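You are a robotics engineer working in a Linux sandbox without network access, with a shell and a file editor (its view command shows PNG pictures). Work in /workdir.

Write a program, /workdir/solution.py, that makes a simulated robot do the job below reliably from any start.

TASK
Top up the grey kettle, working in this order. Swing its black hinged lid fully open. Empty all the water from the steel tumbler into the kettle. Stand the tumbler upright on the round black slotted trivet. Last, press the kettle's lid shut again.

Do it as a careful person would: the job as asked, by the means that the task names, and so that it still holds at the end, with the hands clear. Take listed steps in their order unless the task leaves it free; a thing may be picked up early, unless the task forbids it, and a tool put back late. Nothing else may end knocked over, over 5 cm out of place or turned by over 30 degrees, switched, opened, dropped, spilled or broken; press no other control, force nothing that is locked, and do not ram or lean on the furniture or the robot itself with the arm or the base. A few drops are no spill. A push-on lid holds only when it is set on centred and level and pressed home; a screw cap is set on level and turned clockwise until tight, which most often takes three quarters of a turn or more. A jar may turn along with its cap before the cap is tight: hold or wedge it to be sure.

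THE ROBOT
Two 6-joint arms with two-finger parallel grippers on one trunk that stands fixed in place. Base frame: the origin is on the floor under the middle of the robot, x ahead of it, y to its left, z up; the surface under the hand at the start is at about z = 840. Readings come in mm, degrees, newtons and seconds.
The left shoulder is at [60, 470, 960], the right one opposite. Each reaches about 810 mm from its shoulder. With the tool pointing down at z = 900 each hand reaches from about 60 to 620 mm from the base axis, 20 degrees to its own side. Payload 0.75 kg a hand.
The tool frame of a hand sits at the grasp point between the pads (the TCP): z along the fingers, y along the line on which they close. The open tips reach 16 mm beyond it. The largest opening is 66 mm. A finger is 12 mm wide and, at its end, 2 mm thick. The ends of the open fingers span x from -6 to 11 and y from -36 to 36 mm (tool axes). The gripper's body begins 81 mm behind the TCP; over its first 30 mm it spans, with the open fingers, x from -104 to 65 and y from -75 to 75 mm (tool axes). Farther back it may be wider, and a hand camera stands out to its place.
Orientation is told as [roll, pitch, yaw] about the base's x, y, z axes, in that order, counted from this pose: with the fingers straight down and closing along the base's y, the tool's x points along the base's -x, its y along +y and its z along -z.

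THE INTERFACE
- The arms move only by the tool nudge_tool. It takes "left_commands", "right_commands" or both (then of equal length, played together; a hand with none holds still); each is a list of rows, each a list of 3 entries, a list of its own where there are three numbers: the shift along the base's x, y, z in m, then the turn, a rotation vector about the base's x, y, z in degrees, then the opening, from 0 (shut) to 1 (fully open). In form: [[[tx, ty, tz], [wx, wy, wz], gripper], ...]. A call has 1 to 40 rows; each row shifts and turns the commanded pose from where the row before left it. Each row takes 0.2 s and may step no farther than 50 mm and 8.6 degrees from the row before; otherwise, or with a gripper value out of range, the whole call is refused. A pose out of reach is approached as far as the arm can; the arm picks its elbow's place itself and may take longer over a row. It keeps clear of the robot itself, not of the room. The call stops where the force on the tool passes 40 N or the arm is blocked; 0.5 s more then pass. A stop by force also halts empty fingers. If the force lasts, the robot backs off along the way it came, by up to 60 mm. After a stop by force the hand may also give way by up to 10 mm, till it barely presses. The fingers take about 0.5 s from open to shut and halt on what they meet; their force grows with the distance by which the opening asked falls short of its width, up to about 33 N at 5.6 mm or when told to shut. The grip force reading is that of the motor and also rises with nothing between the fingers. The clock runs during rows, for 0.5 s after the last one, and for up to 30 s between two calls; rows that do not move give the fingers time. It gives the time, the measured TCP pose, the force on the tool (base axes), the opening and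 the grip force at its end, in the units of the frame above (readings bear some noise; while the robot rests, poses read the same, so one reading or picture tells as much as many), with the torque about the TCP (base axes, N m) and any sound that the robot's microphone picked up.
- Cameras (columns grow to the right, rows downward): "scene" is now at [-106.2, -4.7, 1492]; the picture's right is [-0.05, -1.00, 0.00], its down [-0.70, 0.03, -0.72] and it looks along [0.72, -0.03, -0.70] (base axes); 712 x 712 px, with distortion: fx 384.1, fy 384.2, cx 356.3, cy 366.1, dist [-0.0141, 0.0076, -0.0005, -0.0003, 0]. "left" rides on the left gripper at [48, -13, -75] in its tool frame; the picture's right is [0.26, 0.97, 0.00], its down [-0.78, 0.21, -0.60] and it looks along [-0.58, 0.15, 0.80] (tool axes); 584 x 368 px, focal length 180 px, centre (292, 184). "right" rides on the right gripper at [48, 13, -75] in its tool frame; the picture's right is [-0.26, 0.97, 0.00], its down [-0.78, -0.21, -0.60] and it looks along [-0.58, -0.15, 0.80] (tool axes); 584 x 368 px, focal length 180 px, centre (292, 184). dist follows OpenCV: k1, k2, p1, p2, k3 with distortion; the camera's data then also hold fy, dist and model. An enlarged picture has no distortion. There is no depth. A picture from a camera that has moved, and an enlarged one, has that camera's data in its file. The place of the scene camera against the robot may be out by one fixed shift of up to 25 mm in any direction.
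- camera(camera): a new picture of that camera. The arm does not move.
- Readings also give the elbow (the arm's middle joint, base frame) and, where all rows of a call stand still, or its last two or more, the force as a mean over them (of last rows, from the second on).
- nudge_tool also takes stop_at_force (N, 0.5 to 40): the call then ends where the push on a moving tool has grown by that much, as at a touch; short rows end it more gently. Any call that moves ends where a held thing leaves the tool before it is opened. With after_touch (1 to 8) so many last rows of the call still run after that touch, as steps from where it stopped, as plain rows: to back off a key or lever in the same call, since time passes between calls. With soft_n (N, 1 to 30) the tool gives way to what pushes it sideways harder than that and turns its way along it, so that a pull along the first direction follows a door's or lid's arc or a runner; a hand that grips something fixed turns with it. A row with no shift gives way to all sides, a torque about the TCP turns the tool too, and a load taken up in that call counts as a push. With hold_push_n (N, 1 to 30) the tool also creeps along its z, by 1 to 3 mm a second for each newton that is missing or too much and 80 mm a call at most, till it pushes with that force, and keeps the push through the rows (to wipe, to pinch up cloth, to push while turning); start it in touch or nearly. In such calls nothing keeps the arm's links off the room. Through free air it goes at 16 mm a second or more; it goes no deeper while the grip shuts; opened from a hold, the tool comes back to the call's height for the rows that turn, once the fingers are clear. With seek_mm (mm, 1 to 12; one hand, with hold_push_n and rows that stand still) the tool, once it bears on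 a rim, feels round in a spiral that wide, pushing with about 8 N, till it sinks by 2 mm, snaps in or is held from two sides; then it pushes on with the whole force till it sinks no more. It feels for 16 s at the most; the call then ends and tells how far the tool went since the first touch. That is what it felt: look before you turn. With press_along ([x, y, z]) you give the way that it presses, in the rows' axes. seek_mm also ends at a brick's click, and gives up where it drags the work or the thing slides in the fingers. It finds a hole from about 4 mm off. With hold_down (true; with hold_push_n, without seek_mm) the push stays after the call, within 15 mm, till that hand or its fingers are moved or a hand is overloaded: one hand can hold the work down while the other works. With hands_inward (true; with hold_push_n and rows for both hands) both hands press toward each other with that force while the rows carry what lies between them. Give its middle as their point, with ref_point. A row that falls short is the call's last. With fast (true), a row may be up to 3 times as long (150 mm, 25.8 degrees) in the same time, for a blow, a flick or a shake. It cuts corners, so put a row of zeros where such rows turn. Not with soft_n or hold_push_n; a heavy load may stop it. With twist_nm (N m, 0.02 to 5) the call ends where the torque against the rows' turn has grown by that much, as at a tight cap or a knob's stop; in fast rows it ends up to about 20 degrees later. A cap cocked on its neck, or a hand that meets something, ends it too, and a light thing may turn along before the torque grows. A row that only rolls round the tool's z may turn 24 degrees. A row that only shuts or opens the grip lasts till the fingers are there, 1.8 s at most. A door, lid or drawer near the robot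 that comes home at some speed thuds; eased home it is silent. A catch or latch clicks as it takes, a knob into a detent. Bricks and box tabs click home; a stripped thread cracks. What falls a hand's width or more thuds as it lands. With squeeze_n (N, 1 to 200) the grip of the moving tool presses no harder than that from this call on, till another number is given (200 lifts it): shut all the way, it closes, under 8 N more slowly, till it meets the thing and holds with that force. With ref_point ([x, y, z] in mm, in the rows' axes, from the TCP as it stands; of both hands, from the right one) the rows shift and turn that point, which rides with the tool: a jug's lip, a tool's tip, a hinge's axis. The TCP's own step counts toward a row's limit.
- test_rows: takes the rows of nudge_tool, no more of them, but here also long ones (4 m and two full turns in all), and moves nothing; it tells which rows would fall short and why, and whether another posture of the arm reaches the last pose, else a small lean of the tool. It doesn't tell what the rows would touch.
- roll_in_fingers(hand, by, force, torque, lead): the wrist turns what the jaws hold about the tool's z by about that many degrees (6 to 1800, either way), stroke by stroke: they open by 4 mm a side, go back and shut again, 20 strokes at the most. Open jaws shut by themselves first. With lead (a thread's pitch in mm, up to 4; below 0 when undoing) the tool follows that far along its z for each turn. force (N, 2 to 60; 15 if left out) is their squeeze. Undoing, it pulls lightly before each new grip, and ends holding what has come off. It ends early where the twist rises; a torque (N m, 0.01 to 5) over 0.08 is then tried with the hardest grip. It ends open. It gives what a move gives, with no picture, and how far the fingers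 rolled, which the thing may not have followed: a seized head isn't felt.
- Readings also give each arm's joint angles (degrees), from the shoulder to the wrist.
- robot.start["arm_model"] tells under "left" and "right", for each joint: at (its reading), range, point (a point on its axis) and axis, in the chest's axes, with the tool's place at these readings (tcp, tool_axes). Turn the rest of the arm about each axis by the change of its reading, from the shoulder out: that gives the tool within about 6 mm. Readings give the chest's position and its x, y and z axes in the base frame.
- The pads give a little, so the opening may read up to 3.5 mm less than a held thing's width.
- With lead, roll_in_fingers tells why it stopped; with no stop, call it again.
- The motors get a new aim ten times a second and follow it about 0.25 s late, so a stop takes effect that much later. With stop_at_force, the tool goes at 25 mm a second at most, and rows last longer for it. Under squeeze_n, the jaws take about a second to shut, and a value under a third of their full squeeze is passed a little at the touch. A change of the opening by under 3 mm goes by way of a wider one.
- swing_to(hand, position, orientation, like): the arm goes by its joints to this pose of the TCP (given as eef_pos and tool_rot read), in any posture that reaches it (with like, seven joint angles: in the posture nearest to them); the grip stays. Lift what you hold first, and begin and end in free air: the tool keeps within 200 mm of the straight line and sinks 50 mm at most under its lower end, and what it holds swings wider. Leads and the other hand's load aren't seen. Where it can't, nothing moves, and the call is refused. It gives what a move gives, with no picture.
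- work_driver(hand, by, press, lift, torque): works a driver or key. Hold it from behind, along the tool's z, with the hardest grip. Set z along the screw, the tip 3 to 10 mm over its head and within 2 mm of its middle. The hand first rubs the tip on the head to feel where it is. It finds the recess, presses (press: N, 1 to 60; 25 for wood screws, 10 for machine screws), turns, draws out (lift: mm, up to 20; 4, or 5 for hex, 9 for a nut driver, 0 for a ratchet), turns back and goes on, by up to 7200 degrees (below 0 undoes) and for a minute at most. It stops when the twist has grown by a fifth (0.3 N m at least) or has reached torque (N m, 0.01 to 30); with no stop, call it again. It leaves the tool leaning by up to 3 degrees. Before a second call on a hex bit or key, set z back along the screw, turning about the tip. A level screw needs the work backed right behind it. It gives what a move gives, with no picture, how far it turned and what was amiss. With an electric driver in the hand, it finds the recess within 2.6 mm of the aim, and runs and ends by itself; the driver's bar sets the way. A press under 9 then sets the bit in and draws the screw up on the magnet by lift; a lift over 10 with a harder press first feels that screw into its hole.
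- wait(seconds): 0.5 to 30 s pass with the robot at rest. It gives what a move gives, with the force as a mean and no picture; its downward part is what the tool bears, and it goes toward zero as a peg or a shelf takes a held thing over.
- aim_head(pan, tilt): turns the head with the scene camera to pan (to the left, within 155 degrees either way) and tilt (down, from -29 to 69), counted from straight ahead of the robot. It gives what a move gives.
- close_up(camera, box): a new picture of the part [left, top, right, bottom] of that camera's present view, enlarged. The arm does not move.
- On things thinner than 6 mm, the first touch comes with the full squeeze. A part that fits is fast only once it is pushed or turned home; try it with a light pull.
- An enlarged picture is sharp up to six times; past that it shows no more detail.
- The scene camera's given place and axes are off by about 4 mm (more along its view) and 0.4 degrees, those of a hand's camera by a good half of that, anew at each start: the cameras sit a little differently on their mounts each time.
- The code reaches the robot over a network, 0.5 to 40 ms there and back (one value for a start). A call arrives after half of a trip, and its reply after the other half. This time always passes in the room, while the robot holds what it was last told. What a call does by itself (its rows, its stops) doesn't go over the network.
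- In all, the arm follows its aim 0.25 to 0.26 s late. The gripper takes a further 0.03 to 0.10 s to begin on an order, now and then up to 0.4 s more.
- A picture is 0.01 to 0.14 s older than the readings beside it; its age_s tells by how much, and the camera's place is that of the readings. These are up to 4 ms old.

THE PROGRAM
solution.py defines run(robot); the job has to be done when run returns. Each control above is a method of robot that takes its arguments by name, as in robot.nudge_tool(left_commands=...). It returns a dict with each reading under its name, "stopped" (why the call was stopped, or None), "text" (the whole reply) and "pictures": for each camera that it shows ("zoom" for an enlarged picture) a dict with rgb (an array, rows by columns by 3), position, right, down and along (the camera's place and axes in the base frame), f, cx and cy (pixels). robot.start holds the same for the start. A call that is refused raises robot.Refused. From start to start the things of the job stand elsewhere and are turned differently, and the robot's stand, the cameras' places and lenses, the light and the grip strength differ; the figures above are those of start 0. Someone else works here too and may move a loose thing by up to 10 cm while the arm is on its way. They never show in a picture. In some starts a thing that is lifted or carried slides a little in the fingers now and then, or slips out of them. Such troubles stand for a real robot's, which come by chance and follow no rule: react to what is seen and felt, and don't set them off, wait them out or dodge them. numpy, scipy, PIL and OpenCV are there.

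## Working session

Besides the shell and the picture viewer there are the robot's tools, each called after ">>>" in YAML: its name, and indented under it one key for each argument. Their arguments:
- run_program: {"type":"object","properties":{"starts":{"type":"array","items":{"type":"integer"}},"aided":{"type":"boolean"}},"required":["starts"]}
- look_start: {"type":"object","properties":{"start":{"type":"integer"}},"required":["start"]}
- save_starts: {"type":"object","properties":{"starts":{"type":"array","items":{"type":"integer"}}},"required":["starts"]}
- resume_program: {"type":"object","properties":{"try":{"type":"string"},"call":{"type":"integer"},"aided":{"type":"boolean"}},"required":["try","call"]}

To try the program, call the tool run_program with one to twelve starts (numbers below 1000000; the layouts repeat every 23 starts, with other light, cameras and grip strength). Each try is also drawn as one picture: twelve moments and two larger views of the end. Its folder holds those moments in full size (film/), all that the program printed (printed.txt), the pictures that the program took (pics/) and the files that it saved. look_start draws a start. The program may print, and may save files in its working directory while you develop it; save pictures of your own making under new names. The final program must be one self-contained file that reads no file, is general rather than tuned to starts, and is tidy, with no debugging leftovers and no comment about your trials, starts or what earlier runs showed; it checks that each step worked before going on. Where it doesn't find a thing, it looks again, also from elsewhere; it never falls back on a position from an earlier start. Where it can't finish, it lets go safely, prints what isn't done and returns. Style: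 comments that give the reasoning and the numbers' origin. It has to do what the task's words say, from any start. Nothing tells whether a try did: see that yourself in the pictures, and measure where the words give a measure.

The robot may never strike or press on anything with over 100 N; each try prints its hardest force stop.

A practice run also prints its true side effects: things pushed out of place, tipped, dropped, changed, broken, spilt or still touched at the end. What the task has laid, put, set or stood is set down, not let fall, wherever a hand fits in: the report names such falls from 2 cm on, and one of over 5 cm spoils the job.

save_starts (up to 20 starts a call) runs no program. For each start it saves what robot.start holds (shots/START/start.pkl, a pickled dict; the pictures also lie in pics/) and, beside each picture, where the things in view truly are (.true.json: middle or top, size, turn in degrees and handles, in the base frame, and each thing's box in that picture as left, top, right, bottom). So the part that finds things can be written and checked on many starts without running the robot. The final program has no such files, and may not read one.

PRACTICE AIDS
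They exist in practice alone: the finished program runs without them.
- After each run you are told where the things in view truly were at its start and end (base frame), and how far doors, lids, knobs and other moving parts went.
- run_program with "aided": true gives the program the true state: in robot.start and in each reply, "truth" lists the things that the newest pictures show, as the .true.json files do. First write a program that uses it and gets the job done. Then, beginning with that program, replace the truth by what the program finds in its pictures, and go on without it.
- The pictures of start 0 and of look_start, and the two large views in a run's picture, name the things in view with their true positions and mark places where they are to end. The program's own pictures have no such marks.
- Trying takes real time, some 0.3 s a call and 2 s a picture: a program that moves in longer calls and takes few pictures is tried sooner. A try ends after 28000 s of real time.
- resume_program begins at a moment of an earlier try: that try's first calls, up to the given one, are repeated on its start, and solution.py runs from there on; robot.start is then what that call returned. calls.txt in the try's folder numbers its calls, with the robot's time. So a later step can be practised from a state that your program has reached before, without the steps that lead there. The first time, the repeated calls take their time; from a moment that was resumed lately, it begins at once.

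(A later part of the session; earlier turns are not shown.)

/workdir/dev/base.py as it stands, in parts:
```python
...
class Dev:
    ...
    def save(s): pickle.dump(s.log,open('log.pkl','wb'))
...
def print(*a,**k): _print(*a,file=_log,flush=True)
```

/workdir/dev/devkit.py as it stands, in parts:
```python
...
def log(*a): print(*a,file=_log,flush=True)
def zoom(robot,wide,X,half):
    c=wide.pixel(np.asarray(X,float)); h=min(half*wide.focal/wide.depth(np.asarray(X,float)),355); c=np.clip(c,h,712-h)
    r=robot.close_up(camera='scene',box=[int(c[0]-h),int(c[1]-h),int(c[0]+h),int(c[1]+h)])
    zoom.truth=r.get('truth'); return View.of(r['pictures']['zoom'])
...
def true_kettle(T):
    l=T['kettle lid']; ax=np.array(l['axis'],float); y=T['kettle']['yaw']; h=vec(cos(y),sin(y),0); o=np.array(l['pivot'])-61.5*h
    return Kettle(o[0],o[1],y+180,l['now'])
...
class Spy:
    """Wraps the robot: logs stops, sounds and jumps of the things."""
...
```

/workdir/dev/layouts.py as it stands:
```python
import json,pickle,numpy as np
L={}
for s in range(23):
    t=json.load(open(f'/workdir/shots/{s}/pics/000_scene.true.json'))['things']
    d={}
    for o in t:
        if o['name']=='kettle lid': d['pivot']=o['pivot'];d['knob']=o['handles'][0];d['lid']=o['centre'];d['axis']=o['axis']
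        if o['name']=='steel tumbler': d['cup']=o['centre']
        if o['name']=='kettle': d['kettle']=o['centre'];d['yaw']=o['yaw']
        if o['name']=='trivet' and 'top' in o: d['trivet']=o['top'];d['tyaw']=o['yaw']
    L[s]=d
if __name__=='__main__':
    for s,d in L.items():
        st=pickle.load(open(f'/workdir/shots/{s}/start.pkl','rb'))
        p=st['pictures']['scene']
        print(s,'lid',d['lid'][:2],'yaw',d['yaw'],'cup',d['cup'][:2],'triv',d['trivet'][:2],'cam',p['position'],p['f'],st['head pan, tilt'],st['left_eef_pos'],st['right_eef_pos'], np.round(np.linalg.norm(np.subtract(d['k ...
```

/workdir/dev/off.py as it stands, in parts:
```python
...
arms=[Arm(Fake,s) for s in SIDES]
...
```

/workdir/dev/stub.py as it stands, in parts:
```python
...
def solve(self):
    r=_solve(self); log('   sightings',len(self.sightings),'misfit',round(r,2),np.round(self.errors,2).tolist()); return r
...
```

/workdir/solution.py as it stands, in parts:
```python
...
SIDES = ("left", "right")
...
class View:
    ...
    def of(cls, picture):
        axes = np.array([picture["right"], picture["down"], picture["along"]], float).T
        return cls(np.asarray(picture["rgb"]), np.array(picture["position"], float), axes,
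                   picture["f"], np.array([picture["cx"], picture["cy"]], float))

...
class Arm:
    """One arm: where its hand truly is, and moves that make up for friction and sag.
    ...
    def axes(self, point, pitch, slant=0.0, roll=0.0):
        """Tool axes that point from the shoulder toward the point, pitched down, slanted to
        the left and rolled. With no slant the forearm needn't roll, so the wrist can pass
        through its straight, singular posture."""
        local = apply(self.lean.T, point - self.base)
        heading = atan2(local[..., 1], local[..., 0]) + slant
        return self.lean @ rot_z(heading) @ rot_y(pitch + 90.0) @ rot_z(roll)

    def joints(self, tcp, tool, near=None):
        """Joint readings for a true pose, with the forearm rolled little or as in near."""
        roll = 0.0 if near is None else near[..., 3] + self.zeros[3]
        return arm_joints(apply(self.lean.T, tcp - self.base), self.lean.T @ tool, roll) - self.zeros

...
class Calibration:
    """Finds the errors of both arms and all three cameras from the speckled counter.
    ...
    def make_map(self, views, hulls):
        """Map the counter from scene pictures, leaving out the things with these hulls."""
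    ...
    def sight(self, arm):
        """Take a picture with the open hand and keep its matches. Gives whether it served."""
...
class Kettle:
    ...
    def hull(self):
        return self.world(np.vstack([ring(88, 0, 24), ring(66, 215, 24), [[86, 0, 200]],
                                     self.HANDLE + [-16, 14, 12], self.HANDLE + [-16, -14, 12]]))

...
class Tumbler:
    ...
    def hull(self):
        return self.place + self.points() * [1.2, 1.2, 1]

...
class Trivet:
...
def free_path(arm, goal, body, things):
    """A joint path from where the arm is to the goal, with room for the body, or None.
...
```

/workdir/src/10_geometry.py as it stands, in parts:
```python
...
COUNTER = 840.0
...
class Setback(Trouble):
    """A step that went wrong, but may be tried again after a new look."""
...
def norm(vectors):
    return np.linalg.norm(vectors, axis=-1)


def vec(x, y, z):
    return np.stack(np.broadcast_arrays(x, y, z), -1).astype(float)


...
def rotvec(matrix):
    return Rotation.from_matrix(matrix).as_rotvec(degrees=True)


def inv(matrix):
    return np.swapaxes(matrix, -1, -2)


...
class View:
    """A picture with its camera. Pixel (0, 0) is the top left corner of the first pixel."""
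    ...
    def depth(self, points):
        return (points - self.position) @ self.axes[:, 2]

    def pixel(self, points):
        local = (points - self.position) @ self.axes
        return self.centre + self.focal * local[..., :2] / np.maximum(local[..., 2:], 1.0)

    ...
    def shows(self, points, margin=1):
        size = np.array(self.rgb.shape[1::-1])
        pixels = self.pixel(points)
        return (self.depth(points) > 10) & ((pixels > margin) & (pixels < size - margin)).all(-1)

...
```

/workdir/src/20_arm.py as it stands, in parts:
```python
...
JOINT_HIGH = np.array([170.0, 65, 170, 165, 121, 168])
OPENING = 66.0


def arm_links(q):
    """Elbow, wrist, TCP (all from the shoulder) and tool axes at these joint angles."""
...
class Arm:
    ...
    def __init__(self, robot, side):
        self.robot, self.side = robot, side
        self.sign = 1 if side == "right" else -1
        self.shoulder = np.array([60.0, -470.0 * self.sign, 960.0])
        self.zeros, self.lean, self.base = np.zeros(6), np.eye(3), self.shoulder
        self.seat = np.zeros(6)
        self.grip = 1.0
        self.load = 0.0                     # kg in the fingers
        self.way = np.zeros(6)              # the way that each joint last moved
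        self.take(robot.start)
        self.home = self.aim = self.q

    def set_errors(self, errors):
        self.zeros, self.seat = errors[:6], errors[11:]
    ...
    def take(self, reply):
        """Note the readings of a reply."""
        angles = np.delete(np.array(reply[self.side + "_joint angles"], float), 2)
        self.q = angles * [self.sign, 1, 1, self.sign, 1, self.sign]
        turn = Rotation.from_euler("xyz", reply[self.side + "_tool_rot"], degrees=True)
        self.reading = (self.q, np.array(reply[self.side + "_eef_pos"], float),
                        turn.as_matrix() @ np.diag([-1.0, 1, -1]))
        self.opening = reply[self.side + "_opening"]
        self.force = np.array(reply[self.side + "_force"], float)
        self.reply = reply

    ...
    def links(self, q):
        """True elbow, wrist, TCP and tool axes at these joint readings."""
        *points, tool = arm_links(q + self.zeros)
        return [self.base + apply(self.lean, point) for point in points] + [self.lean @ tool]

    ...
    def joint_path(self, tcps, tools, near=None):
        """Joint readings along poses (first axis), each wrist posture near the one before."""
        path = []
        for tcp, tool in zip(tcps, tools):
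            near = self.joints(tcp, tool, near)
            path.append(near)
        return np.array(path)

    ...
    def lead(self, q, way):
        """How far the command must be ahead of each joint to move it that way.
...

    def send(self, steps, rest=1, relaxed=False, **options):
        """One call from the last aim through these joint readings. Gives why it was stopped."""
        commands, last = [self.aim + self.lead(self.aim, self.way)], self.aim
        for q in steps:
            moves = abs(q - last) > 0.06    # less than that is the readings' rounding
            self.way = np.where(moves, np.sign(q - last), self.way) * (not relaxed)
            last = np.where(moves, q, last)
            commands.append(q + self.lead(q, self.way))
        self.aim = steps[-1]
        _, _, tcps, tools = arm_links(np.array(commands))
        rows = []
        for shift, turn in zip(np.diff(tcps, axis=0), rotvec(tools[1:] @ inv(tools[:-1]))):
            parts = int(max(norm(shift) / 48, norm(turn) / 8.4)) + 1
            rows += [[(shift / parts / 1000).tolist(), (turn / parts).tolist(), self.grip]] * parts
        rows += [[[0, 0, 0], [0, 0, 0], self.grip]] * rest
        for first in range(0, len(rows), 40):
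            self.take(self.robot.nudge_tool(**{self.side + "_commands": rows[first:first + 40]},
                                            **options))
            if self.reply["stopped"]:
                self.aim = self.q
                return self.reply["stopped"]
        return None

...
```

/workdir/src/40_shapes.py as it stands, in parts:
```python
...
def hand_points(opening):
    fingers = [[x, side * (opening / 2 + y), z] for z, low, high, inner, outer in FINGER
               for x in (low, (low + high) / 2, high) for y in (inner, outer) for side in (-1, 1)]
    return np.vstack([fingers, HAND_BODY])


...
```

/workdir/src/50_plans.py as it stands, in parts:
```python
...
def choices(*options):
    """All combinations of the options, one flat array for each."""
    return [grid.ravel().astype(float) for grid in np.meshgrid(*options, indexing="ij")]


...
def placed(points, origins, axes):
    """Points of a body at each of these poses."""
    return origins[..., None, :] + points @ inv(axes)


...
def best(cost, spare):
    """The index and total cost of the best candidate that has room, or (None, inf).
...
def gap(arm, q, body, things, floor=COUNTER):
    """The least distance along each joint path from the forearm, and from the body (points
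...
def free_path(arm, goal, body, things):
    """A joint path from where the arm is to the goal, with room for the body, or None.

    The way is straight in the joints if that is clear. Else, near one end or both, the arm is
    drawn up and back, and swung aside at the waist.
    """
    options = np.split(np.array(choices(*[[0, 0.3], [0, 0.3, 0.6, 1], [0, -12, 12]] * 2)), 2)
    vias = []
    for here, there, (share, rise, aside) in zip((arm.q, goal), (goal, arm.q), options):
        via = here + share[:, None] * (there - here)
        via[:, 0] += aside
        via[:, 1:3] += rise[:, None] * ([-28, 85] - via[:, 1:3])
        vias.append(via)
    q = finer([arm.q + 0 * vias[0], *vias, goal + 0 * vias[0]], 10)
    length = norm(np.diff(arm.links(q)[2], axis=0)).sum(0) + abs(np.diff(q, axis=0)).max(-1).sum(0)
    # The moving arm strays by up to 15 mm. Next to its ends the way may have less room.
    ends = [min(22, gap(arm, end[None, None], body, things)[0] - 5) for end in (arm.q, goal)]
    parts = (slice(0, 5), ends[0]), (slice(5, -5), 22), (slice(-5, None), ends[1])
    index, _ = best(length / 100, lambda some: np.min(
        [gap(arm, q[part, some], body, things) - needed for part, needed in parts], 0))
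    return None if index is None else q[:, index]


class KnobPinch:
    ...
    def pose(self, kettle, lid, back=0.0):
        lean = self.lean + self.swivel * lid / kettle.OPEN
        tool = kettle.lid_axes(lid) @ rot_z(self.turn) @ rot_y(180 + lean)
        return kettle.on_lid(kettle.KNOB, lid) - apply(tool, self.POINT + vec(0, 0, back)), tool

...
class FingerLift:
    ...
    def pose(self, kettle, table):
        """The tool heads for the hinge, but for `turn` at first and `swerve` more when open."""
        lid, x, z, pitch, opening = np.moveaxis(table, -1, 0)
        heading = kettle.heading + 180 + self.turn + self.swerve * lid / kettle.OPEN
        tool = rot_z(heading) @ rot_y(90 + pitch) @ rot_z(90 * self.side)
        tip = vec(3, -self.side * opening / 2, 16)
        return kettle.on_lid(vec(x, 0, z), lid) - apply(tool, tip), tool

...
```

```bash
cd /workdir && cat runs/018_start10/log.txt
```

```text
[-11.8   5.4  70.3  28.7  20.   21.4]
swing [-10.  10.  65.  50. -20.  20.] -> [-10.2  10.3  65.9  49.1 -19.5  21.1] dt 1.5999999999999996 tcp err [  5.1  -1.6 -10.1] None | time: 6.1 left_eef_pos: [617.8, 317.8, 1403.6] left_tool_rot: [116.7, -12.8, -123.0] left_force: [-18.2, 4.2, -9.5] left_moment: [-0.08, 0.24, 0.27] l
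rest [-10.2  10.4  65.8  49.2 -19.7  21. ]
swing [-12.   5.  70.  30.  20.  20.] -> [-11.7   7.1  70.3  30.3  19.2  19.7] dt 1.4999999999999991 tcp err [ 13.8  -0.9 -21.7] None | time: 8.7 left_eef_pos: [640.3, 383.6, 1301.0] left_tool_rot: [84.6, -40.7, -88.6] left_force: [19.1, -5.7, 7.1] left_moment: [0.0, -0.36, -0.2] left_
swing [-10.  10.  65.  80. -70.  20.] -> [-10.2  10.2  65.8  80.2 -69.5  20.1] dt 2.5 tcp err [ 3.9 -2.  -7. ] None | time: 11.2 left_eef_pos: [483.0, 206.5, 1364.9] left_tool_rot: [105.9, 29.0, -164.3] left_force: [-14.0, 0.2, -8.0] left_moment: [-0.19, 0.13, 0.35] l
swing [ -0.  -19.2  90.8   0.1 108.9  -0. ] -> [ -0.1 -17.9  90.6   0.2 108.6  -0. ] dt 4.200000000000001 tcp err [ 5.8 -0.  -4.7] None | time: 15.4 left_eef_pos: [306.3, 470.3, 1153.2] left_tool_rot: [0.2, 1.2, 0.0] left_force: [11.5, -1.2, 8.9] left_moment: [0.11, -0.44, 0.07] left_ope
swing [ -30.    0.   70. -120.   60.  100.] -> [ -29.9    0.2   70.7 -119.4   60.2   99.6] dt 3.0999999999999996 tcp err [ 4.1 -2.6 -7.3] None | time: 18.5 left_eef_pos: [340.6, 134.8, 1470.7] left_tool_rot: [161.5, -53.4, 106.4] left_force: [-12.5, 10.2, -14.9] left_moment: [0.12, -0.27, -0.33
swing [ -30.    0.   70.  120.   60. -100.] -> [-30.1   0.2  69.6 119.1  59.9 -99.1] dt 5.399999999999999 tcp err [ 1.1 -0.5 -1. ] None | time: 23.9 left_eef_pos: [487.4, 396.3, 1477.0] left_tool_rot: [-160.6, -52.9, -167.2] left_force: [3.0, -1.0, 8.3] left_moment: [0.09, 0.2, -0.39] le
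swing [ -0.  -19.2  90.8   0.1 108.9  -0. ] -> [  0.1 -17.9  90.5   0.1 108.7  -0. ] dt 3.1000000000000014 tcp err [ 6.   0.6 -4.5] None | time: 27.0 left_eef_pos: [306.5, 470.9, 1153.4] left_tool_rot: [0.1, 1.3, 0.2] left_force: [13.3, 0.2, 9.0] left_moment: [0.13, -0.42, 0.05] left_open
swing [ -0.  -19.2  90.8   0.1 108.9  -0. ] -> [  0.1 -17.9  90.6  -0.  108.7  -0. ] dt 0.8000000000000007 tcp err [ 5.7  0.4 -4.6] None | time: 27.8 left_eef_pos: [306.2, 470.7, 1153.3] left_tool_rot: [0.0, 1.4, 0.2] left_force: [12.4, -1.7, 9.0] left_moment: [0.11, -0.42, 0.08] left_ope
10 None [ -9.   10.   55.1  10.2 -79.9  20.7] time: 33.7 | left_eef_pos: [383.6, 383.3, 1561.6] | left_tool_rot: [176.4, 17.4, -165.8] | left_force: [-18.3, 3.3, -14.4] | left_moment: [-0.09, 0.43, 0.0] | left_opening: 65.9 | left_grasp_force: 0.1 | left_joint angles: [9.0, 10.0, 0.0, 55.1, -10.2, -79.9, -20.7] | left_elbow: [170.0, 453.0, 1246.5] | right_eef_pos: [300.4, -469.9, 1158.2] | right_tool_rot: [0.0, 0.5, 0.1] | right_force: [0.0, -0.9, 0.5] | right_moment: [0.03, -0.05, 0.0
swing [ -0.  -19.2  90.8   0.1 108.9  -0. ] -> [ -0.  -19.3  90.7   0.1 108.5   0.4] dt 4.399999999999999 tcp err [ 1.3 -0.   0.6] None | time: 38.1 left_eef_pos: [301.8, 470.3, 1158.5] left_tool_rot: [0.1, -0.2, -0.2] left_force: [2.4, -0.5, 6.1] left_moment: [0.09, -0.44, 0.0] left_ope
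20 None [ -9.2   8.8  58.3  19.8 -80.2  21.3] time: 48.6 | left_eef_pos: [385.1, 349.6, 1548.1] | left_tool_rot: [167.4, 19.5, -164.5] | left_force: [-12.2, 2.9, -8.4] | left_moment: [-0.07, 0.43, 0.06] | left_opening: 65.9 | left_grasp_force: 0.0 | left_joint angles: [9.2, 8.8, 0.0, 58.3, -19.8, -80.2, -21.3] | left_elbow: [163.0, 452.9, 1247.3] | right_eef_pos: [300.4, -469.9, 1158.2] | right_tool_rot: [0.0, 0.5, 0.1] | right_force: [-0.3, -1.0, 0.0] | right_moment: [0.04, -0.02, 0.0
swing [ -0.  -19.2  90.8   0.1 108.9  -0. ] -> [ -0.2 -18.2  90.7   0.1 108.6  -0. ] dt 4.5 tcp err [ 4.6 -0.8 -3.5] None | time: 53.1 left_eef_pos: [305.1, 469.5, 1154.4] left_tool_rot: [0.1, 1.0, -0.2] left_force: [9.0, -1.2, 6.5] left_moment: [-0.12, -0.44, 0.02] left_op
40 None [ -3.1  -9.4  95.6  23.9 -41.2  17.4] time: 61.0 | left_eef_pos: [507.9, 392.5, 1415.3] | left_tool_rot: [138.4, -29.5, -142.7] | left_force: [14.3, -2.0, 8.1] | left_moment: [-0.09, 0.42, 0.19] | left_opening: 65.9 | left_grasp_force: 0.1 | left_joint angles: [3.1, -9.4, 0.0, 95.6, -23.9, -41.2, -17.4] | left_elbow: [69.2, 467.6, 1264.6] | right_eef_pos: [300.4, -469.9, 1158.2] | right_tool_rot: [0.0, 0.5, 0.1] | right_force: [-0.6, -0.1, -0.2] | right_moment: [-0.03, -0.01, 0
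swing [ -0.  -19.2  90.8   0.1 108.9  -0. ] -> [ -0.2 -17.9  91.6   0.4 108.8   0.2] dt 3.700000000000003 tcp err [ 3.5 -0.2 -9.3] None | time: 64.7 left_eef_pos: [304.0, 470.1, 1148.6] left_tool_rot: [0.3, 2.4, -0.3] left_force: [-0.3, -0.4, -11.0] left_moment: [0.1, -0.39, 0.03] left_o
60 None [-4.9 -2.2 70.8  0.5  2.2 45.3] time: 71.0 | left_eef_pos: [574.4, 426.4, 1436.8] | left_tool_rot: [115.9, -41.3, -112.7] | left_force: [-10.9, 1.2, -7.8] | left_moment: [0.11, 0.34, 0.0] | left_opening: 65.9 | left_grasp_force: 0.2 | left_joint angles: [4.9, -2.2, 0.0, 70.8, -0.5, 2.2, -45.3] | left_elbow: [106.2, 465.3, 1262.2] | left hand out of reach, approached as far as the arm can: row 1 (row 1: the arm can't take that pose from this posture; short by 14.0 mm
swing [ -0.  -19.2  90.8   0.1 108.9  -0. ] -> [ -0.  -17.8  90.6  -0.1 108.6   0.7] dt 2.799999999999997 tcp err [ 6.2 -0.7 -4.5] None | time: 73.8 left_eef_pos: [306.7, 469.6, 1153.4] left_tool_rot: [-0.1, 1.3, -0.7] left_force: [12.0, -1.0, 9.3] left_moment: [-0.08, -0.4, -0.06] left_
82 None [ -9.    9.6  55.4  82.7 -80.2  19.2] time: 84.1 | left_eef_pos: [425.0, 214.7, 1409.8] | left_tool_rot: [104.4, 42.1, -173.4] | left_force: [-16.4, 2.9, -13.3] | left_moment: [-0.27, 0.15, 0.33] | left_opening: 65.9 | left_grasp_force: 0.1 | left_joint angles: [9.0, 9.6, 0.0, 55.4, -82.7, -80.2, -19.2] | left_elbow: [165.7, 454.6, 1247.1] | right_eef_pos: [300.4, -469.9, 1158.1] | right_tool_rot: [0.0, 0.5, 0.1] | right_force: [0.6, 0.5, 0.1] | right_moment: [-0.01, 0.04, 0.03
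{'at': [-0.01, -19.24, 0.0, 90.84, -0.09, 108.86, 0.04], 'range': [[-175.0, 175.0], [-104.0, 70.0], [0.0, 0.0], [2.0, 178.0], [-175.0, 175.0], [-105.0, 126.0], [-175.0, 175.0]], 'point': [[60.0, 470.0, -48.0], [60.0, 470.0, 0.0], [60.0, 470.0, 0.0], [17.4, 470.0, 302.9], [207.1, 470.0, 366.0], [302.0, 470.0, 397.6], [301.2, 470.2, 292.9]], 'axis': [[0.0, 0.0, -1.0], [-0.0002, 1.0, 0.0], [0.0, 0.0, 0.0], [-0.0002, 1.0, 0.0], [-0.9488, -0.0002, -0.3158], [-0.0007, 1.0, 0.0015], [0.0079, -0.0015, 1.0]], 'slides': [False, False, False, False, False, False, False], 'tcp': [300.5, 470.3, 197.9], 'tool_axes': [[-1.0, -0.0021, 0.0071], [-0.0021, 1.0, 0.0015], [-0.0071, 0.0015, -1.0]]}
```

```bash
cd /workdir && python3 - <<'EOF'
p='src/20_arm.py'; s=open(p).read()
s=s.replace('''        self.way = np.zeros(6)              # the way that each joint last moved
        self.take(robot.start)
        self.home = self.aim = self.q
''','''        self.way = np.zeros(6)              # the way that each joint last moved
        self.take(robot.start)
        self.home = self.aim = self.command = self.q
        self.bias = np.zeros(6)             # what the commands need beyond their lead
''')
s=s.replace('''        angles = np.delete(np.array(reply[self.side + "_joint angles"], float), 2)
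        self.q = angles * [self.sign, 1, 1, self.sign, 1, self.sign]
''','''        self.q = np.delete(np.array(reply[self.side + "_joint angles"], float), 2) * self.mirror
''')
s=s.replace('''        self.shoulder = np.array(''','''        self.mirror = np.array([self.sign, 1, 1, self.sign, 1, self.sign])
        self.shoulder = np.array(''')
a=s.index('    def send(self'); 
s=s[:a]+'''    def learn(self):
        """Take the error at rest in free air for a fault of the lead, and aim anew from here.

        The limits are the largest such faults. They keep a blocked hand from pushing ever harder.
        """
        limit = np.array([0.5, 0.8, 0.8, 2, 2, 2])
        self.bias = np.clip(self.command - self.q - self.lead(self.q, self.way), -limit, limit)
        self.aim = self.q

    def finish(self, reply):
        """Note how a move ended, and raise a Setback if it did not get there."""
        self.take(reply)
        stray = norm(arm_links(self.q)[2] - arm_links(self.aim)[2])
        if reply["stopped"] or stray > 40 or abs(self.q - self.aim).max() > 40:
            self.aim, self.command, self.bias = self.q, self.q, np.zeros(6)
            raise Setback(f"the {self.side} arm did not get there ({reply['stopped']})")

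    def swing(self, path):
        """Go straight in the joints through these postures. Rows are no good for changing the
        posture, since they can stall at a straight wrist. Short legs keep swing_to on the line."""
        for goal in path:
            legs = int(np.ceil(abs((goal - self.q) / [45, 45, 45, 90, 70, 180]).max() - 0.01))
            for q in np.linspace(self.q, goal, legs + 1)[1:]:
                self.way = np.where(abs(q - self.q) > 0.5, np.sign(q - self.q), self.way)
                command = q + self.lead(q, self.way)
                _, _, tcp, tool = arm_links(command)
                turn = Rotation.from_matrix(tool @ TOOL_DOWN).as_euler("xyz", degrees=True)
                reply = self.robot.swing_to(hand=self.side, position=(self.shoulder + tcp).tolist(),
                                            orientation=turn.tolist(),
                                            like=np.insert(command * self.mirror, 2, 0).tolist())
                self.aim, self.command, self.bias = q, command, np.zeros(6)
                self.finish(reply)

    def send(self, steps, rest=1, relaxed=False, **options):
        """One call from the last aim through these joint readings."""
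        commands, last = [self.command], self.aim
        for q in steps:
            moves = abs(q - last) > 0.06    # less than that is the readings' rounding
            self.way = np.where(moves, np.sign(q - last), self.way) * (not relaxed)
            last = np.where(moves, q, last)
            commands.append(q + self.lead(q, self.way) + self.bias)
        self.aim, self.command = steps[-1], commands[-1]
        _, _, tcps, tools = arm_links(np.array(commands))
        rows = []
        for shift, turn in zip(np.diff(tcps, axis=0), rotvec(tools[1:] @ inv(tools[:-1]))):
            parts = int(max(norm(shift) / 48, norm(turn) / 8.4)) + 1
            rows += [[(shift / parts / 1000).tolist(), (turn / parts).tolist(), self.grip]] * parts
        rows += [[[0, 0, 0], [0, 0, 0], self.grip]] * rest
        self.finish(self.robot.nudge_tool(**{self.side + "_commands": rows}, **options))

    def follow(self, path, pace, touching=False):
        """Go along a joint path at pace = (mm, degrees) a row, easing in and out."""
        if not touching:
            self.learn()
        path = np.vstack([self.aim, path])
        _, _, tcps, tools = arm_links(path)
        length = np.maximum(norm(np.diff(tcps, axis=0)) / pace[0],
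                            norm(rotvec(tools[1:] @ inv(tools[:-1]))) / pace[1])
        length = np.maximum(length, abs(np.diff(path, axis=0)).max(1) / 10)
        along = np.r_[0, np.cumsum(length + 1e-6)]
        # A call has 40 rows at most and ends at rest, so each part is eased by itself.
        ends = np.linspace(0, along[-1], int(along[-1] / 34) + 2)
        for start, end in zip(ends, ends[1:]):
            count = int(np.ceil(end - start + min(2, end - start)))
            speed = np.minimum(np.minimum(np.arange(count), np.arange(count)[::-1]) + 1, 3)
            marks = start + (end - start) * np.cumsum(speed) / speed.sum()
            self.send(np.array([np.interp(marks, along, q) for q in path.T]).T)

    def move(self, poses, pace, touching=False):
        """Go through true poses = (TCPs, tool axes)."""
        self.follow(self.joint_path(*poses, near=self.q), pace, touching)

    def settle(self, tcp, tool, within=1.2, tries=5):
        """Work off what is left of the error at a true pose."""
        for _ in range(tries):
            now_tcp, now_tool = self.pose()
            # A degree counts as 1.5 mm. The damping keeps a straight wrist from rolling.
            error = np.r_[tcp - now_tcp, 1.5 * rotvec(tool @ now_tool.T)]
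            if norm(error[:3]) < within and norm(error[3:]) < 1.2 * within:
                break
            _, _, tcps, tools = self.links(self.q + np.vstack([np.zeros(6), np.eye(6)]))
            jacobian = np.vstack([(tcps[1:] - tcps[0]).T, 1.5 * rotvec(tools[1:] @ tools[0].T).T])
            step = np.linalg.solve(jacobian.T @ jacobian + 0.05 * np.eye(6), jacobian.T @ error)
            self.learn()
            self.send([self.q + 0.85 * step])

    def set_grip(self, opening, **options):
        self.grip = float(np.clip(opening / OPENING, 0, 1))
        self.send([self.aim], rest=6, **options)

    def relax(self):
        """Stop pushing: aim at where the arm is, midway within the play of its friction."""
        self.send([self.q], relaxed=True)
'''
s=s.replace("turn.as_matrix() @ np.diag([-1.0, 1, -1]))","turn.as_matrix() @ TOOL_DOWN)")
s=s.replace("OPENING = 66.0\n","OPENING = 66.0\nTOOL_DOWN = np.diag([-1.0, 1, -1])          # the tool's axes where its orientation reads zero\n")
open(p,'w').write(s)

p='src/50_plans.py'; s=open(p).read()
s=s.replace('"""A joint path from where the arm is to the goal, with room for the body, or None.','"""Postures that lead from where the arm is to the goal with room for the body, or None.')
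s=s.replace('''    index, _ = best(length / 100, lambda some: np.min(
        [gap(arm, q[part, some], body, things) - needed for part, needed in parts], 0))
    return None if index is None else q[:, index]''','''    index, _ = best(length / 100 + options[0][0] + options[1][0], lambda some: np.min(
        [gap(arm, q[part, some], body, things) - needed for part, needed in parts], 0))
    return None if index is None else q[10::10, index]''')
open(p,'w').write(s)
EOF
cat > dev/post.py <<'EOF'
exec(open('/workdir/dev/off.py').read())
# random postures of the left arm that see much of the usual bare counter and keep above/away from any kettle
rng=np.random.default_rng(1); arm=arms[0]
P=vec(*choices(np.arange(230,580,20),np.arange(-560,470,20)),COUNTER)
cam=np.array([48,-13,-75.]); ax=np.array([[0.26,0.97,0],[-0.78,0.21,-0.6],[-0.58,0.15,0.8]]).T
FO=[[[0, 118], [242, 120], [240, 160], [150, 320], [100, 368], [0, 368]],[[338, 152], [365, 150], [540, 218], [584, 258], [584, 368], [383, 368]]]
free=np.ones((368,584),np.uint8); cv2.fillPoly(free,[np.array(o) for o in FO],0)
out=[]; body=hand_points(66)
while len(out)<4000:
    q=rng.uniform([-85,-55,50,-140,-95,-150],[10,40,145,140,115,150]); e,w,t,R=arm.links(q); h=placed(body,t,R)
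    if not(1100<t[2]<1260) or min(h[:,2].min(),w[2]-45)<1105 or h[:,0].min()<150 or h[:,0].max()>680 or h[:,1].min()<-150: continue
    v=View(np.zeros((368,584,3)),t+R@cam,R@ax,180,np.array([292,184])); px=v.pixel(P); ok=v.shows(P); ok[ok]=free[px[ok,1].astype(int),px[ok,0].astype(int)]>0
    ray=P-v.position; ok&=v.depth(P)*norm(ray)/abs(ray[:,2])/180<4.5
    if ok.sum()>170: out.append(np.r_[q,ok.sum()])
out=np.array(out); np.save('dev/postures.npy',out); print(out.min(0),out.max(0),out.std(0)); print(np.histogram(out[:,3],8)); print(np.histogram(out[:,4],8))
# farthest point subset
X=out[:,:6]/out[:,:6].std(0); sel=[0]
while len(sel)<30: sel.append(np.min([norm(X-X[i]) for i in sel],0).argmax())
S=out[sel]; order=[S[:,3].argmin()]
while len(order)<len(S):
    d=abs(S[:,:6]-S[order[-1],:6]).max(1); d[order]=1e9; order.append(d.argmin())
print(np.round(S[order]).astype(int).tolist())
EOF
time python3 dev/post.py
```

```text
[ -75.   -48.6   50.  -140.   -94.9 -150.   171. ] [ 10.   34.6 138.3 140.  115.  149.8 729. ] [21.3 17.1 20.6 71.4 61.2 92.5 94.4]
(array([333, 323, 779, 853, 707, 303, 204, 498]), array([-140., -105.,  -70.,  -35.,   -0.,   35.,   70.,  105.,  140.]))
(array([366, 288, 229, 240, 329, 636, 918, 994]), array([-94.9, -68.7, -42.5, -16.2,  10. ,  36.3,  62.5,  88.7, 115. ]))
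[[-11, 6, 59, -139, -90, -34, 214], [-26, -36, 124, -137, -48, -115, 183], [-69, -5, 105, -89, -62, -137, 183], [-74, 25, 59, -106, -70, -131, 190], [-36, 10, 89, -136, 35, -57, 181], [7, -6, 106, -97, 66, -104, 223], [-39, 28, 50, -68, 67, -145, 180], [-7, -12, 67, -9, 114, -97, 233], [-54, 3, 74, 16, 66, -64, 247], [0, -37, 104, 5, 62, -133, 229], [-48, -32, 116, 31, 55, -139, 253], [-62, 6, 85, 128, -38, -145, 175], [-14, -10, 108, 108, -76, -131, 185], [-41, 22, 52, 126, -86, -128, 177], [-26, 3, 86, 131, -7, 26, 178], [-26, -38, 127, 131, -15, 28, 266], [-62, 12, 59, 138, -58, 86, 389], [2, -5, 100, 105, -83, 128, 250], [4, -44, 137, 93, -76, 139, 225], [-55, -25, 116, 56, -7, 135, 324], [-63, 5, 82, 35, 11, 137, 292], [8, 9, 76, 7, 55, 148, 244], [9, -29, 82, -9, 110, 120, 271], [-34, -12, 95, 43, 109, 91, 250], [-44, 18, 51, 72, 103, 140, 201], [-3, -38, 128, -76, 85, 31, 234], [-51, -14, 117, -106, 47, 53, 174], [7, 29, 52, -70, 113, -12, 279], [8, 23, 54, 122, -79, 84, 176], [-68, -7, 93, -139, -86, 115, 227]]
real	0m47.777s
user	0m47.861s
sys	0m0.068s
```

```bash
cd /workdir && cat > dev/e10.py <<'EOF'
Q=[[-11, 6, 59, -139, -90, -34], [-26, -36, 124, -137, -48, -115], [-69, -5, 105, -89, -62, -137], [-74, 25, 59, -106, -70, -131], [-36, 10, 89, -136, 35, -57], [7, -6, 106, -97, 66, -104], [-39, 28, 50, -68, 67, -145], [-7, -12, 67, -9, 114, -97], [-54, 3, 74, 16, 66, -64], [0, -37, 104, 5, 62, -133], [-48, -32, 116, 31, 55, -139], [-62, 6, 85, 128, -38, -145], [-14, -10, 108, 108, -76, -131], [-41, 22, 52, 126, -86, -128], [-26, 3, 86, 131, -7, 26], [-26, -38, 127, 131, -15, 28], [-62, 12, 59, 138, -58, 86], [2, -5, 100, 105, -83, 128], [4, -44, 137, 93, -76, 139], [-55, -25, 116, 56, -7, 135], [-63, 5, 82, 35, 11, 137], [8, 9, 76, 7, 55, 148], [9, -29, 82, -9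, 110, 120], [-34, -12, 95, 43, 109, 91], [-44, 18, 51, 72, 103, 140], [-3, -38, 128, -76, 85, 31], [-51, -14, 117, -106, 47, 53], [7, 29, 52, -70, 113, -12], [8, 23, 54, 122, -79, 84], [-68, -7, 93, -139, -86, 115]]
def run(robot):
    robot=Spy(robot)
    arms=[Arm(robot,s) for s in SIDES]; cal=Calibration(arms); wide=View.of(robot.start['pictures']['scene']); T=robot.T
    things=[true_kettle(T),Tumbler(*T['steel tumbler']['centre'][:2]),Trivet(*T['trivet']['top'][:2])]
    cal.make_map([zoom(robot,wide,[450,y,840],330) for y in (250,-250)],[t.hull() for t in things]); info=[]
    for arm in arms:
        goals=[]
        for x,y,z,pitch,slant,roll in [(330,330,1150,90,0,0),(320,200,1170,70,25,-40),(300,100,1180,55,0,60),(300,100,1180,55,0,-60),(310,200,1170,60,-30,0),(260,330,1020,55,0,0)]:
            p=np.array([x,-arm.sign*y,z],float); goals.append(arm.joints(p,arm.axes(p,pitch,-arm.sign*slant,-arm.sign*roll)))
        goals+=[np.array(q)*-arm.mirror*[1,-1,-1,1,-1,1] for q in Q]
        for i,g in enumerate(goals+[arm.home]):
            path=free_path(arm,g,hand_points(66),things)
            if path is None: log('no path',i); continue
            t=arm.reply['time']
            try: arm.swing(path)
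            except (Setback,robot.Refused) as e: log(i,e); continue
            ok=cal.sight(arm); log(arm.side,i,arm.q,arm.q-g,arm.pose()[0]-arm.links(g)[2],ok,round(arm.reply['time']-t,1))
            if ok: info.append((i,arm.way.copy(),arm.force))
    sc=cal.scene
    pickle.dump(dict(T=T,scene=(sc.position,sc.axes,sc.focal,sc.centre),info=info,s=[(a.side,r,(v.position,v.axes,v.focal,v.centre),m,p) for a,r,v,m,p in cal.sightings]),open('sight.pkl','wb'))
EOF
cat src/[1-5]*.py dev/devkit.py dev/e10.py > solution.py
```

```text
(no output)
```

>>> run_program:
  starts: [9,6,11,2]
  aided: true

```text
start 9: the program ran to its end; ended at 267 s after 258 calls; force stops 0; side effects: none; picture: runs/019_start9/film.png
truly, at the start (base frame, mm): kettle lid middle [498.0, 149.0, 1039.0], turned to -0.0 degrees (shut 0.0, open 82.0); steel tumbler middle [280.0, -105.0, 888.0], turned 25.0 degrees; kettle middle [500.0, 177.0, 938.0], turned 86.0 degrees; trivet top [452.0, -181.0, 858.0], turned -92.0 degrees; water bowl middle [620.0, 450.0, 872.0], turned -90.0 degrees; trivet middle [452.0, -181.0, 849.0], turned -92.0 degrees
truly, at the end (base frame, mm): kettle lid middle [498.0, 149.0, 1039.0], turned to -0.0 degrees (shut 0.0, open 82.0); steel tumbler middle [280.0, -105.0, 888.0], turned 25.0 degrees; kettle middle [500.0, 177.0, 938.0], turned 86.0 degrees; trivet top [452.0, -181.0, 858.0], turned -92.0 degrees; water bowl middle [620.0, 450.0, 872.0], turned -90.0 degrees; trivet middle [452.0, -181.0, 849.0], turned -92.0 degrees; insulated casserole middle [657.0, -441.0, 895.0], turned -90.0 degrees
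truly, parts that move: kettle lid turns from 0 (shut) to 82 (open) degrees: -0 at the start, -0 to -0 on the way, -0 at the end; kettle switch turns from 0 (shut) to 14 (open) degrees: -0 at the start, -0 to -0 on the way, -0 at the end; top drawer slides from 0 (shut) to 465 (open) mm: 0 at the start, 0 to 0 on the way, 0 at the end; gas cock turns from 0 (shut) to 90 (open) degrees: -0 at the start, -0 to -0 on the way, -0 at the end

start 6: the program ran to its end; ended at 265 s after 254 calls; force stops 0; side effects: none; picture: runs/019_start6/film.png
truly, at the start (base frame, mm): kettle lid middle [469.0, 104.0, 1039.0], turned to -0.0 degrees (shut 0.0, open 82.0); steel tumbler middle [265.0, -1.0, 888.0], turned -171.0 degrees; kettle middle [485.0, 81.0, 938.0], turned -55.0 degrees; trivet top [361.0, -229.0, 858.0], turned 78.0 degrees; trivet middle [361.0, -229.0, 849.0], turned 78.0 degrees; water bowl middle [620.0, 400.0, 872.0], turned -90.0 degrees
truly, at the end (base frame, mm): kettle lid middle [469.0, 104.0, 1039.0], turned to -0.0 degrees (shut 0.0, open 82.0); steel tumbler middle [265.0, -1.0, 888.0], turned -171.0 degrees; kettle middle [485.0, 81.0, 938.0], turned -55.0 degrees; trivet top [361.0, -229.0, 858.0], turned 78.0 degrees; trivet middle [361.0, -229.0, 849.0], turned 78.0 degrees; water bowl middle [620.0, 400.0, 872.0], turned -90.0 degrees; insulated casserole middle [657.0, -491.0, 895.0], turned -90.0 degrees
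truly, parts that move: kettle lid turns from 0 (shut) to 82 (open) degrees: -0 at the start, -0 to -0 on the way, -0 at the end; kettle switch turns from 0 (shut) to 14 (open) degrees: -0 at the start, -0 to -0 on the way, -0 at the end; top drawer slides from 0 (shut) to 465 (open) mm: 0 at the start, 0 to 0 on the way, 0 at the end; right burner knob turns from 0 (shut) to 170 (open) degrees: 0 at the start, 0 to 0 on the way, 0 at the end; gas cock turns from 0 (shut) to 90 (open) degrees: -0 at the start, -0 to -0 on the way, -0 at the end

start 11: the program ran to its end; ended at 267 s after 256 calls; force stops 0; side effects: none; picture: runs/019_start11/film.png
truly, at the start (base frame, mm): kettle lid middle [524.0, 223.0, 1039.0], turned to -0.0 degrees (shut 0.0, open 82.0); steel tumbler middle [268.0, 110.0, 888.0], turned 104.0 degrees; kettle middle [551.0, 215.0, 938.0], turned -15.0 degrees; trivet top [460.0, -130.0, 858.0], turned -90.0 degrees; water bowl middle [620.0, 450.0, 872.0], turned -90.0 degrees
truly, at the end (base frame, mm): kettle lid middle [524.0, 223.0, 1039.0], turned to -0.0 degrees (shut 0.0, open 82.0); steel tumbler middle [268.0, 110.0, 888.0], turned 104.0 degrees; kettle middle [551.0, 215.0, 938.0], turned -15.0 degrees; trivet top [460.0, -130.0, 858.0], turned -90.0 degrees; water bowl middle [620.0, 450.0, 872.0], turned -90.0 degrees; insulated casserole middle [657.0, -441.0, 895.0], turned -90.0 degrees
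truly, parts that move: kettle lid turns from 0 (shut) to 82 (open) degrees: -0 at the start, -0 to -0 on the way, -0 at the end; kettle switch turns from 0 (shut) to 14 (open) degrees: -0 at the start, -0 to -0 on the way, -0 at the end; top drawer slides from 0 (shut) to 465 (open) mm: 0 at the start, 0 to 0 on the way, 0 at the end; gas cock turns from 0 (shut) to 90 (open) degrees: -0 at the start, -0 to -0 on the way, -0 at the end

start 2: the program ran to its end; ended at 270 s after 258 calls; force stops 0; side effects: none; picture: runs/019_start2/film.png
truly, at the start (base frame, mm): kettle lid middle [415.0, 61.0, 1039.0], turned to -0.0 degrees (shut 0.0, open 82.0); steel tumbler middle [385.0, -117.0, 888.0], turned 70.0 degrees; kettle middle [440.0, 73.0, 938.0], turned 27.0 degrees; trivet top [390.0, -306.0, 858.0], turned -73.0 degrees; trivet middle [390.0, -306.0, 849.0], turned -73.0 degrees; small steel bowl middle [580.0, 600.0, 858.0], turned -90.0 degrees; water bowl middle [620.0, 350.0, 872.0], turned -90.0 degrees
truly, at the end (base frame, mm): kettle lid middle [415.0, 61.0, 1039.0], turned to -0.0 degrees (shut 0.0, open 82.0); steel tumbler middle [385.0, -117.0, 888.0], turned 70.0 degrees; kettle middle [440.0, 73.0, 938.0], turned 27.0 degrees; trivet top [390.0, -306.0, 858.0], turned -73.0 degrees; trivet middle [390.0, -306.0, 849.0], turned -73.0 degrees; small steel bowl middle [580.0, 600.0, 858.0], turned -90.0 degrees
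truly, parts that move: kettle lid turns from 0 (shut) to 82 (open) degrees: -0 at the start, -0 to -0 on the way, -0 at the end; kettle switch turns from 0 (shut) to 14 (open) degrees: -0 at the start, -0 to -0 on the way, -0 at the end; top drawer slides from 0 (shut) to 465 (open) mm: 0 at the start, 0 to 0 on the way, 0 at the end; gas cock turns from 0 (shut) to 90 (open) degrees: -0 at the start, -0 to -0 on the way, -0 at the end; right burner knob turns from 0 (shut) to 170 (open) degrees: 0 at the start, 0 to 0 on the way, 0 at the end
```

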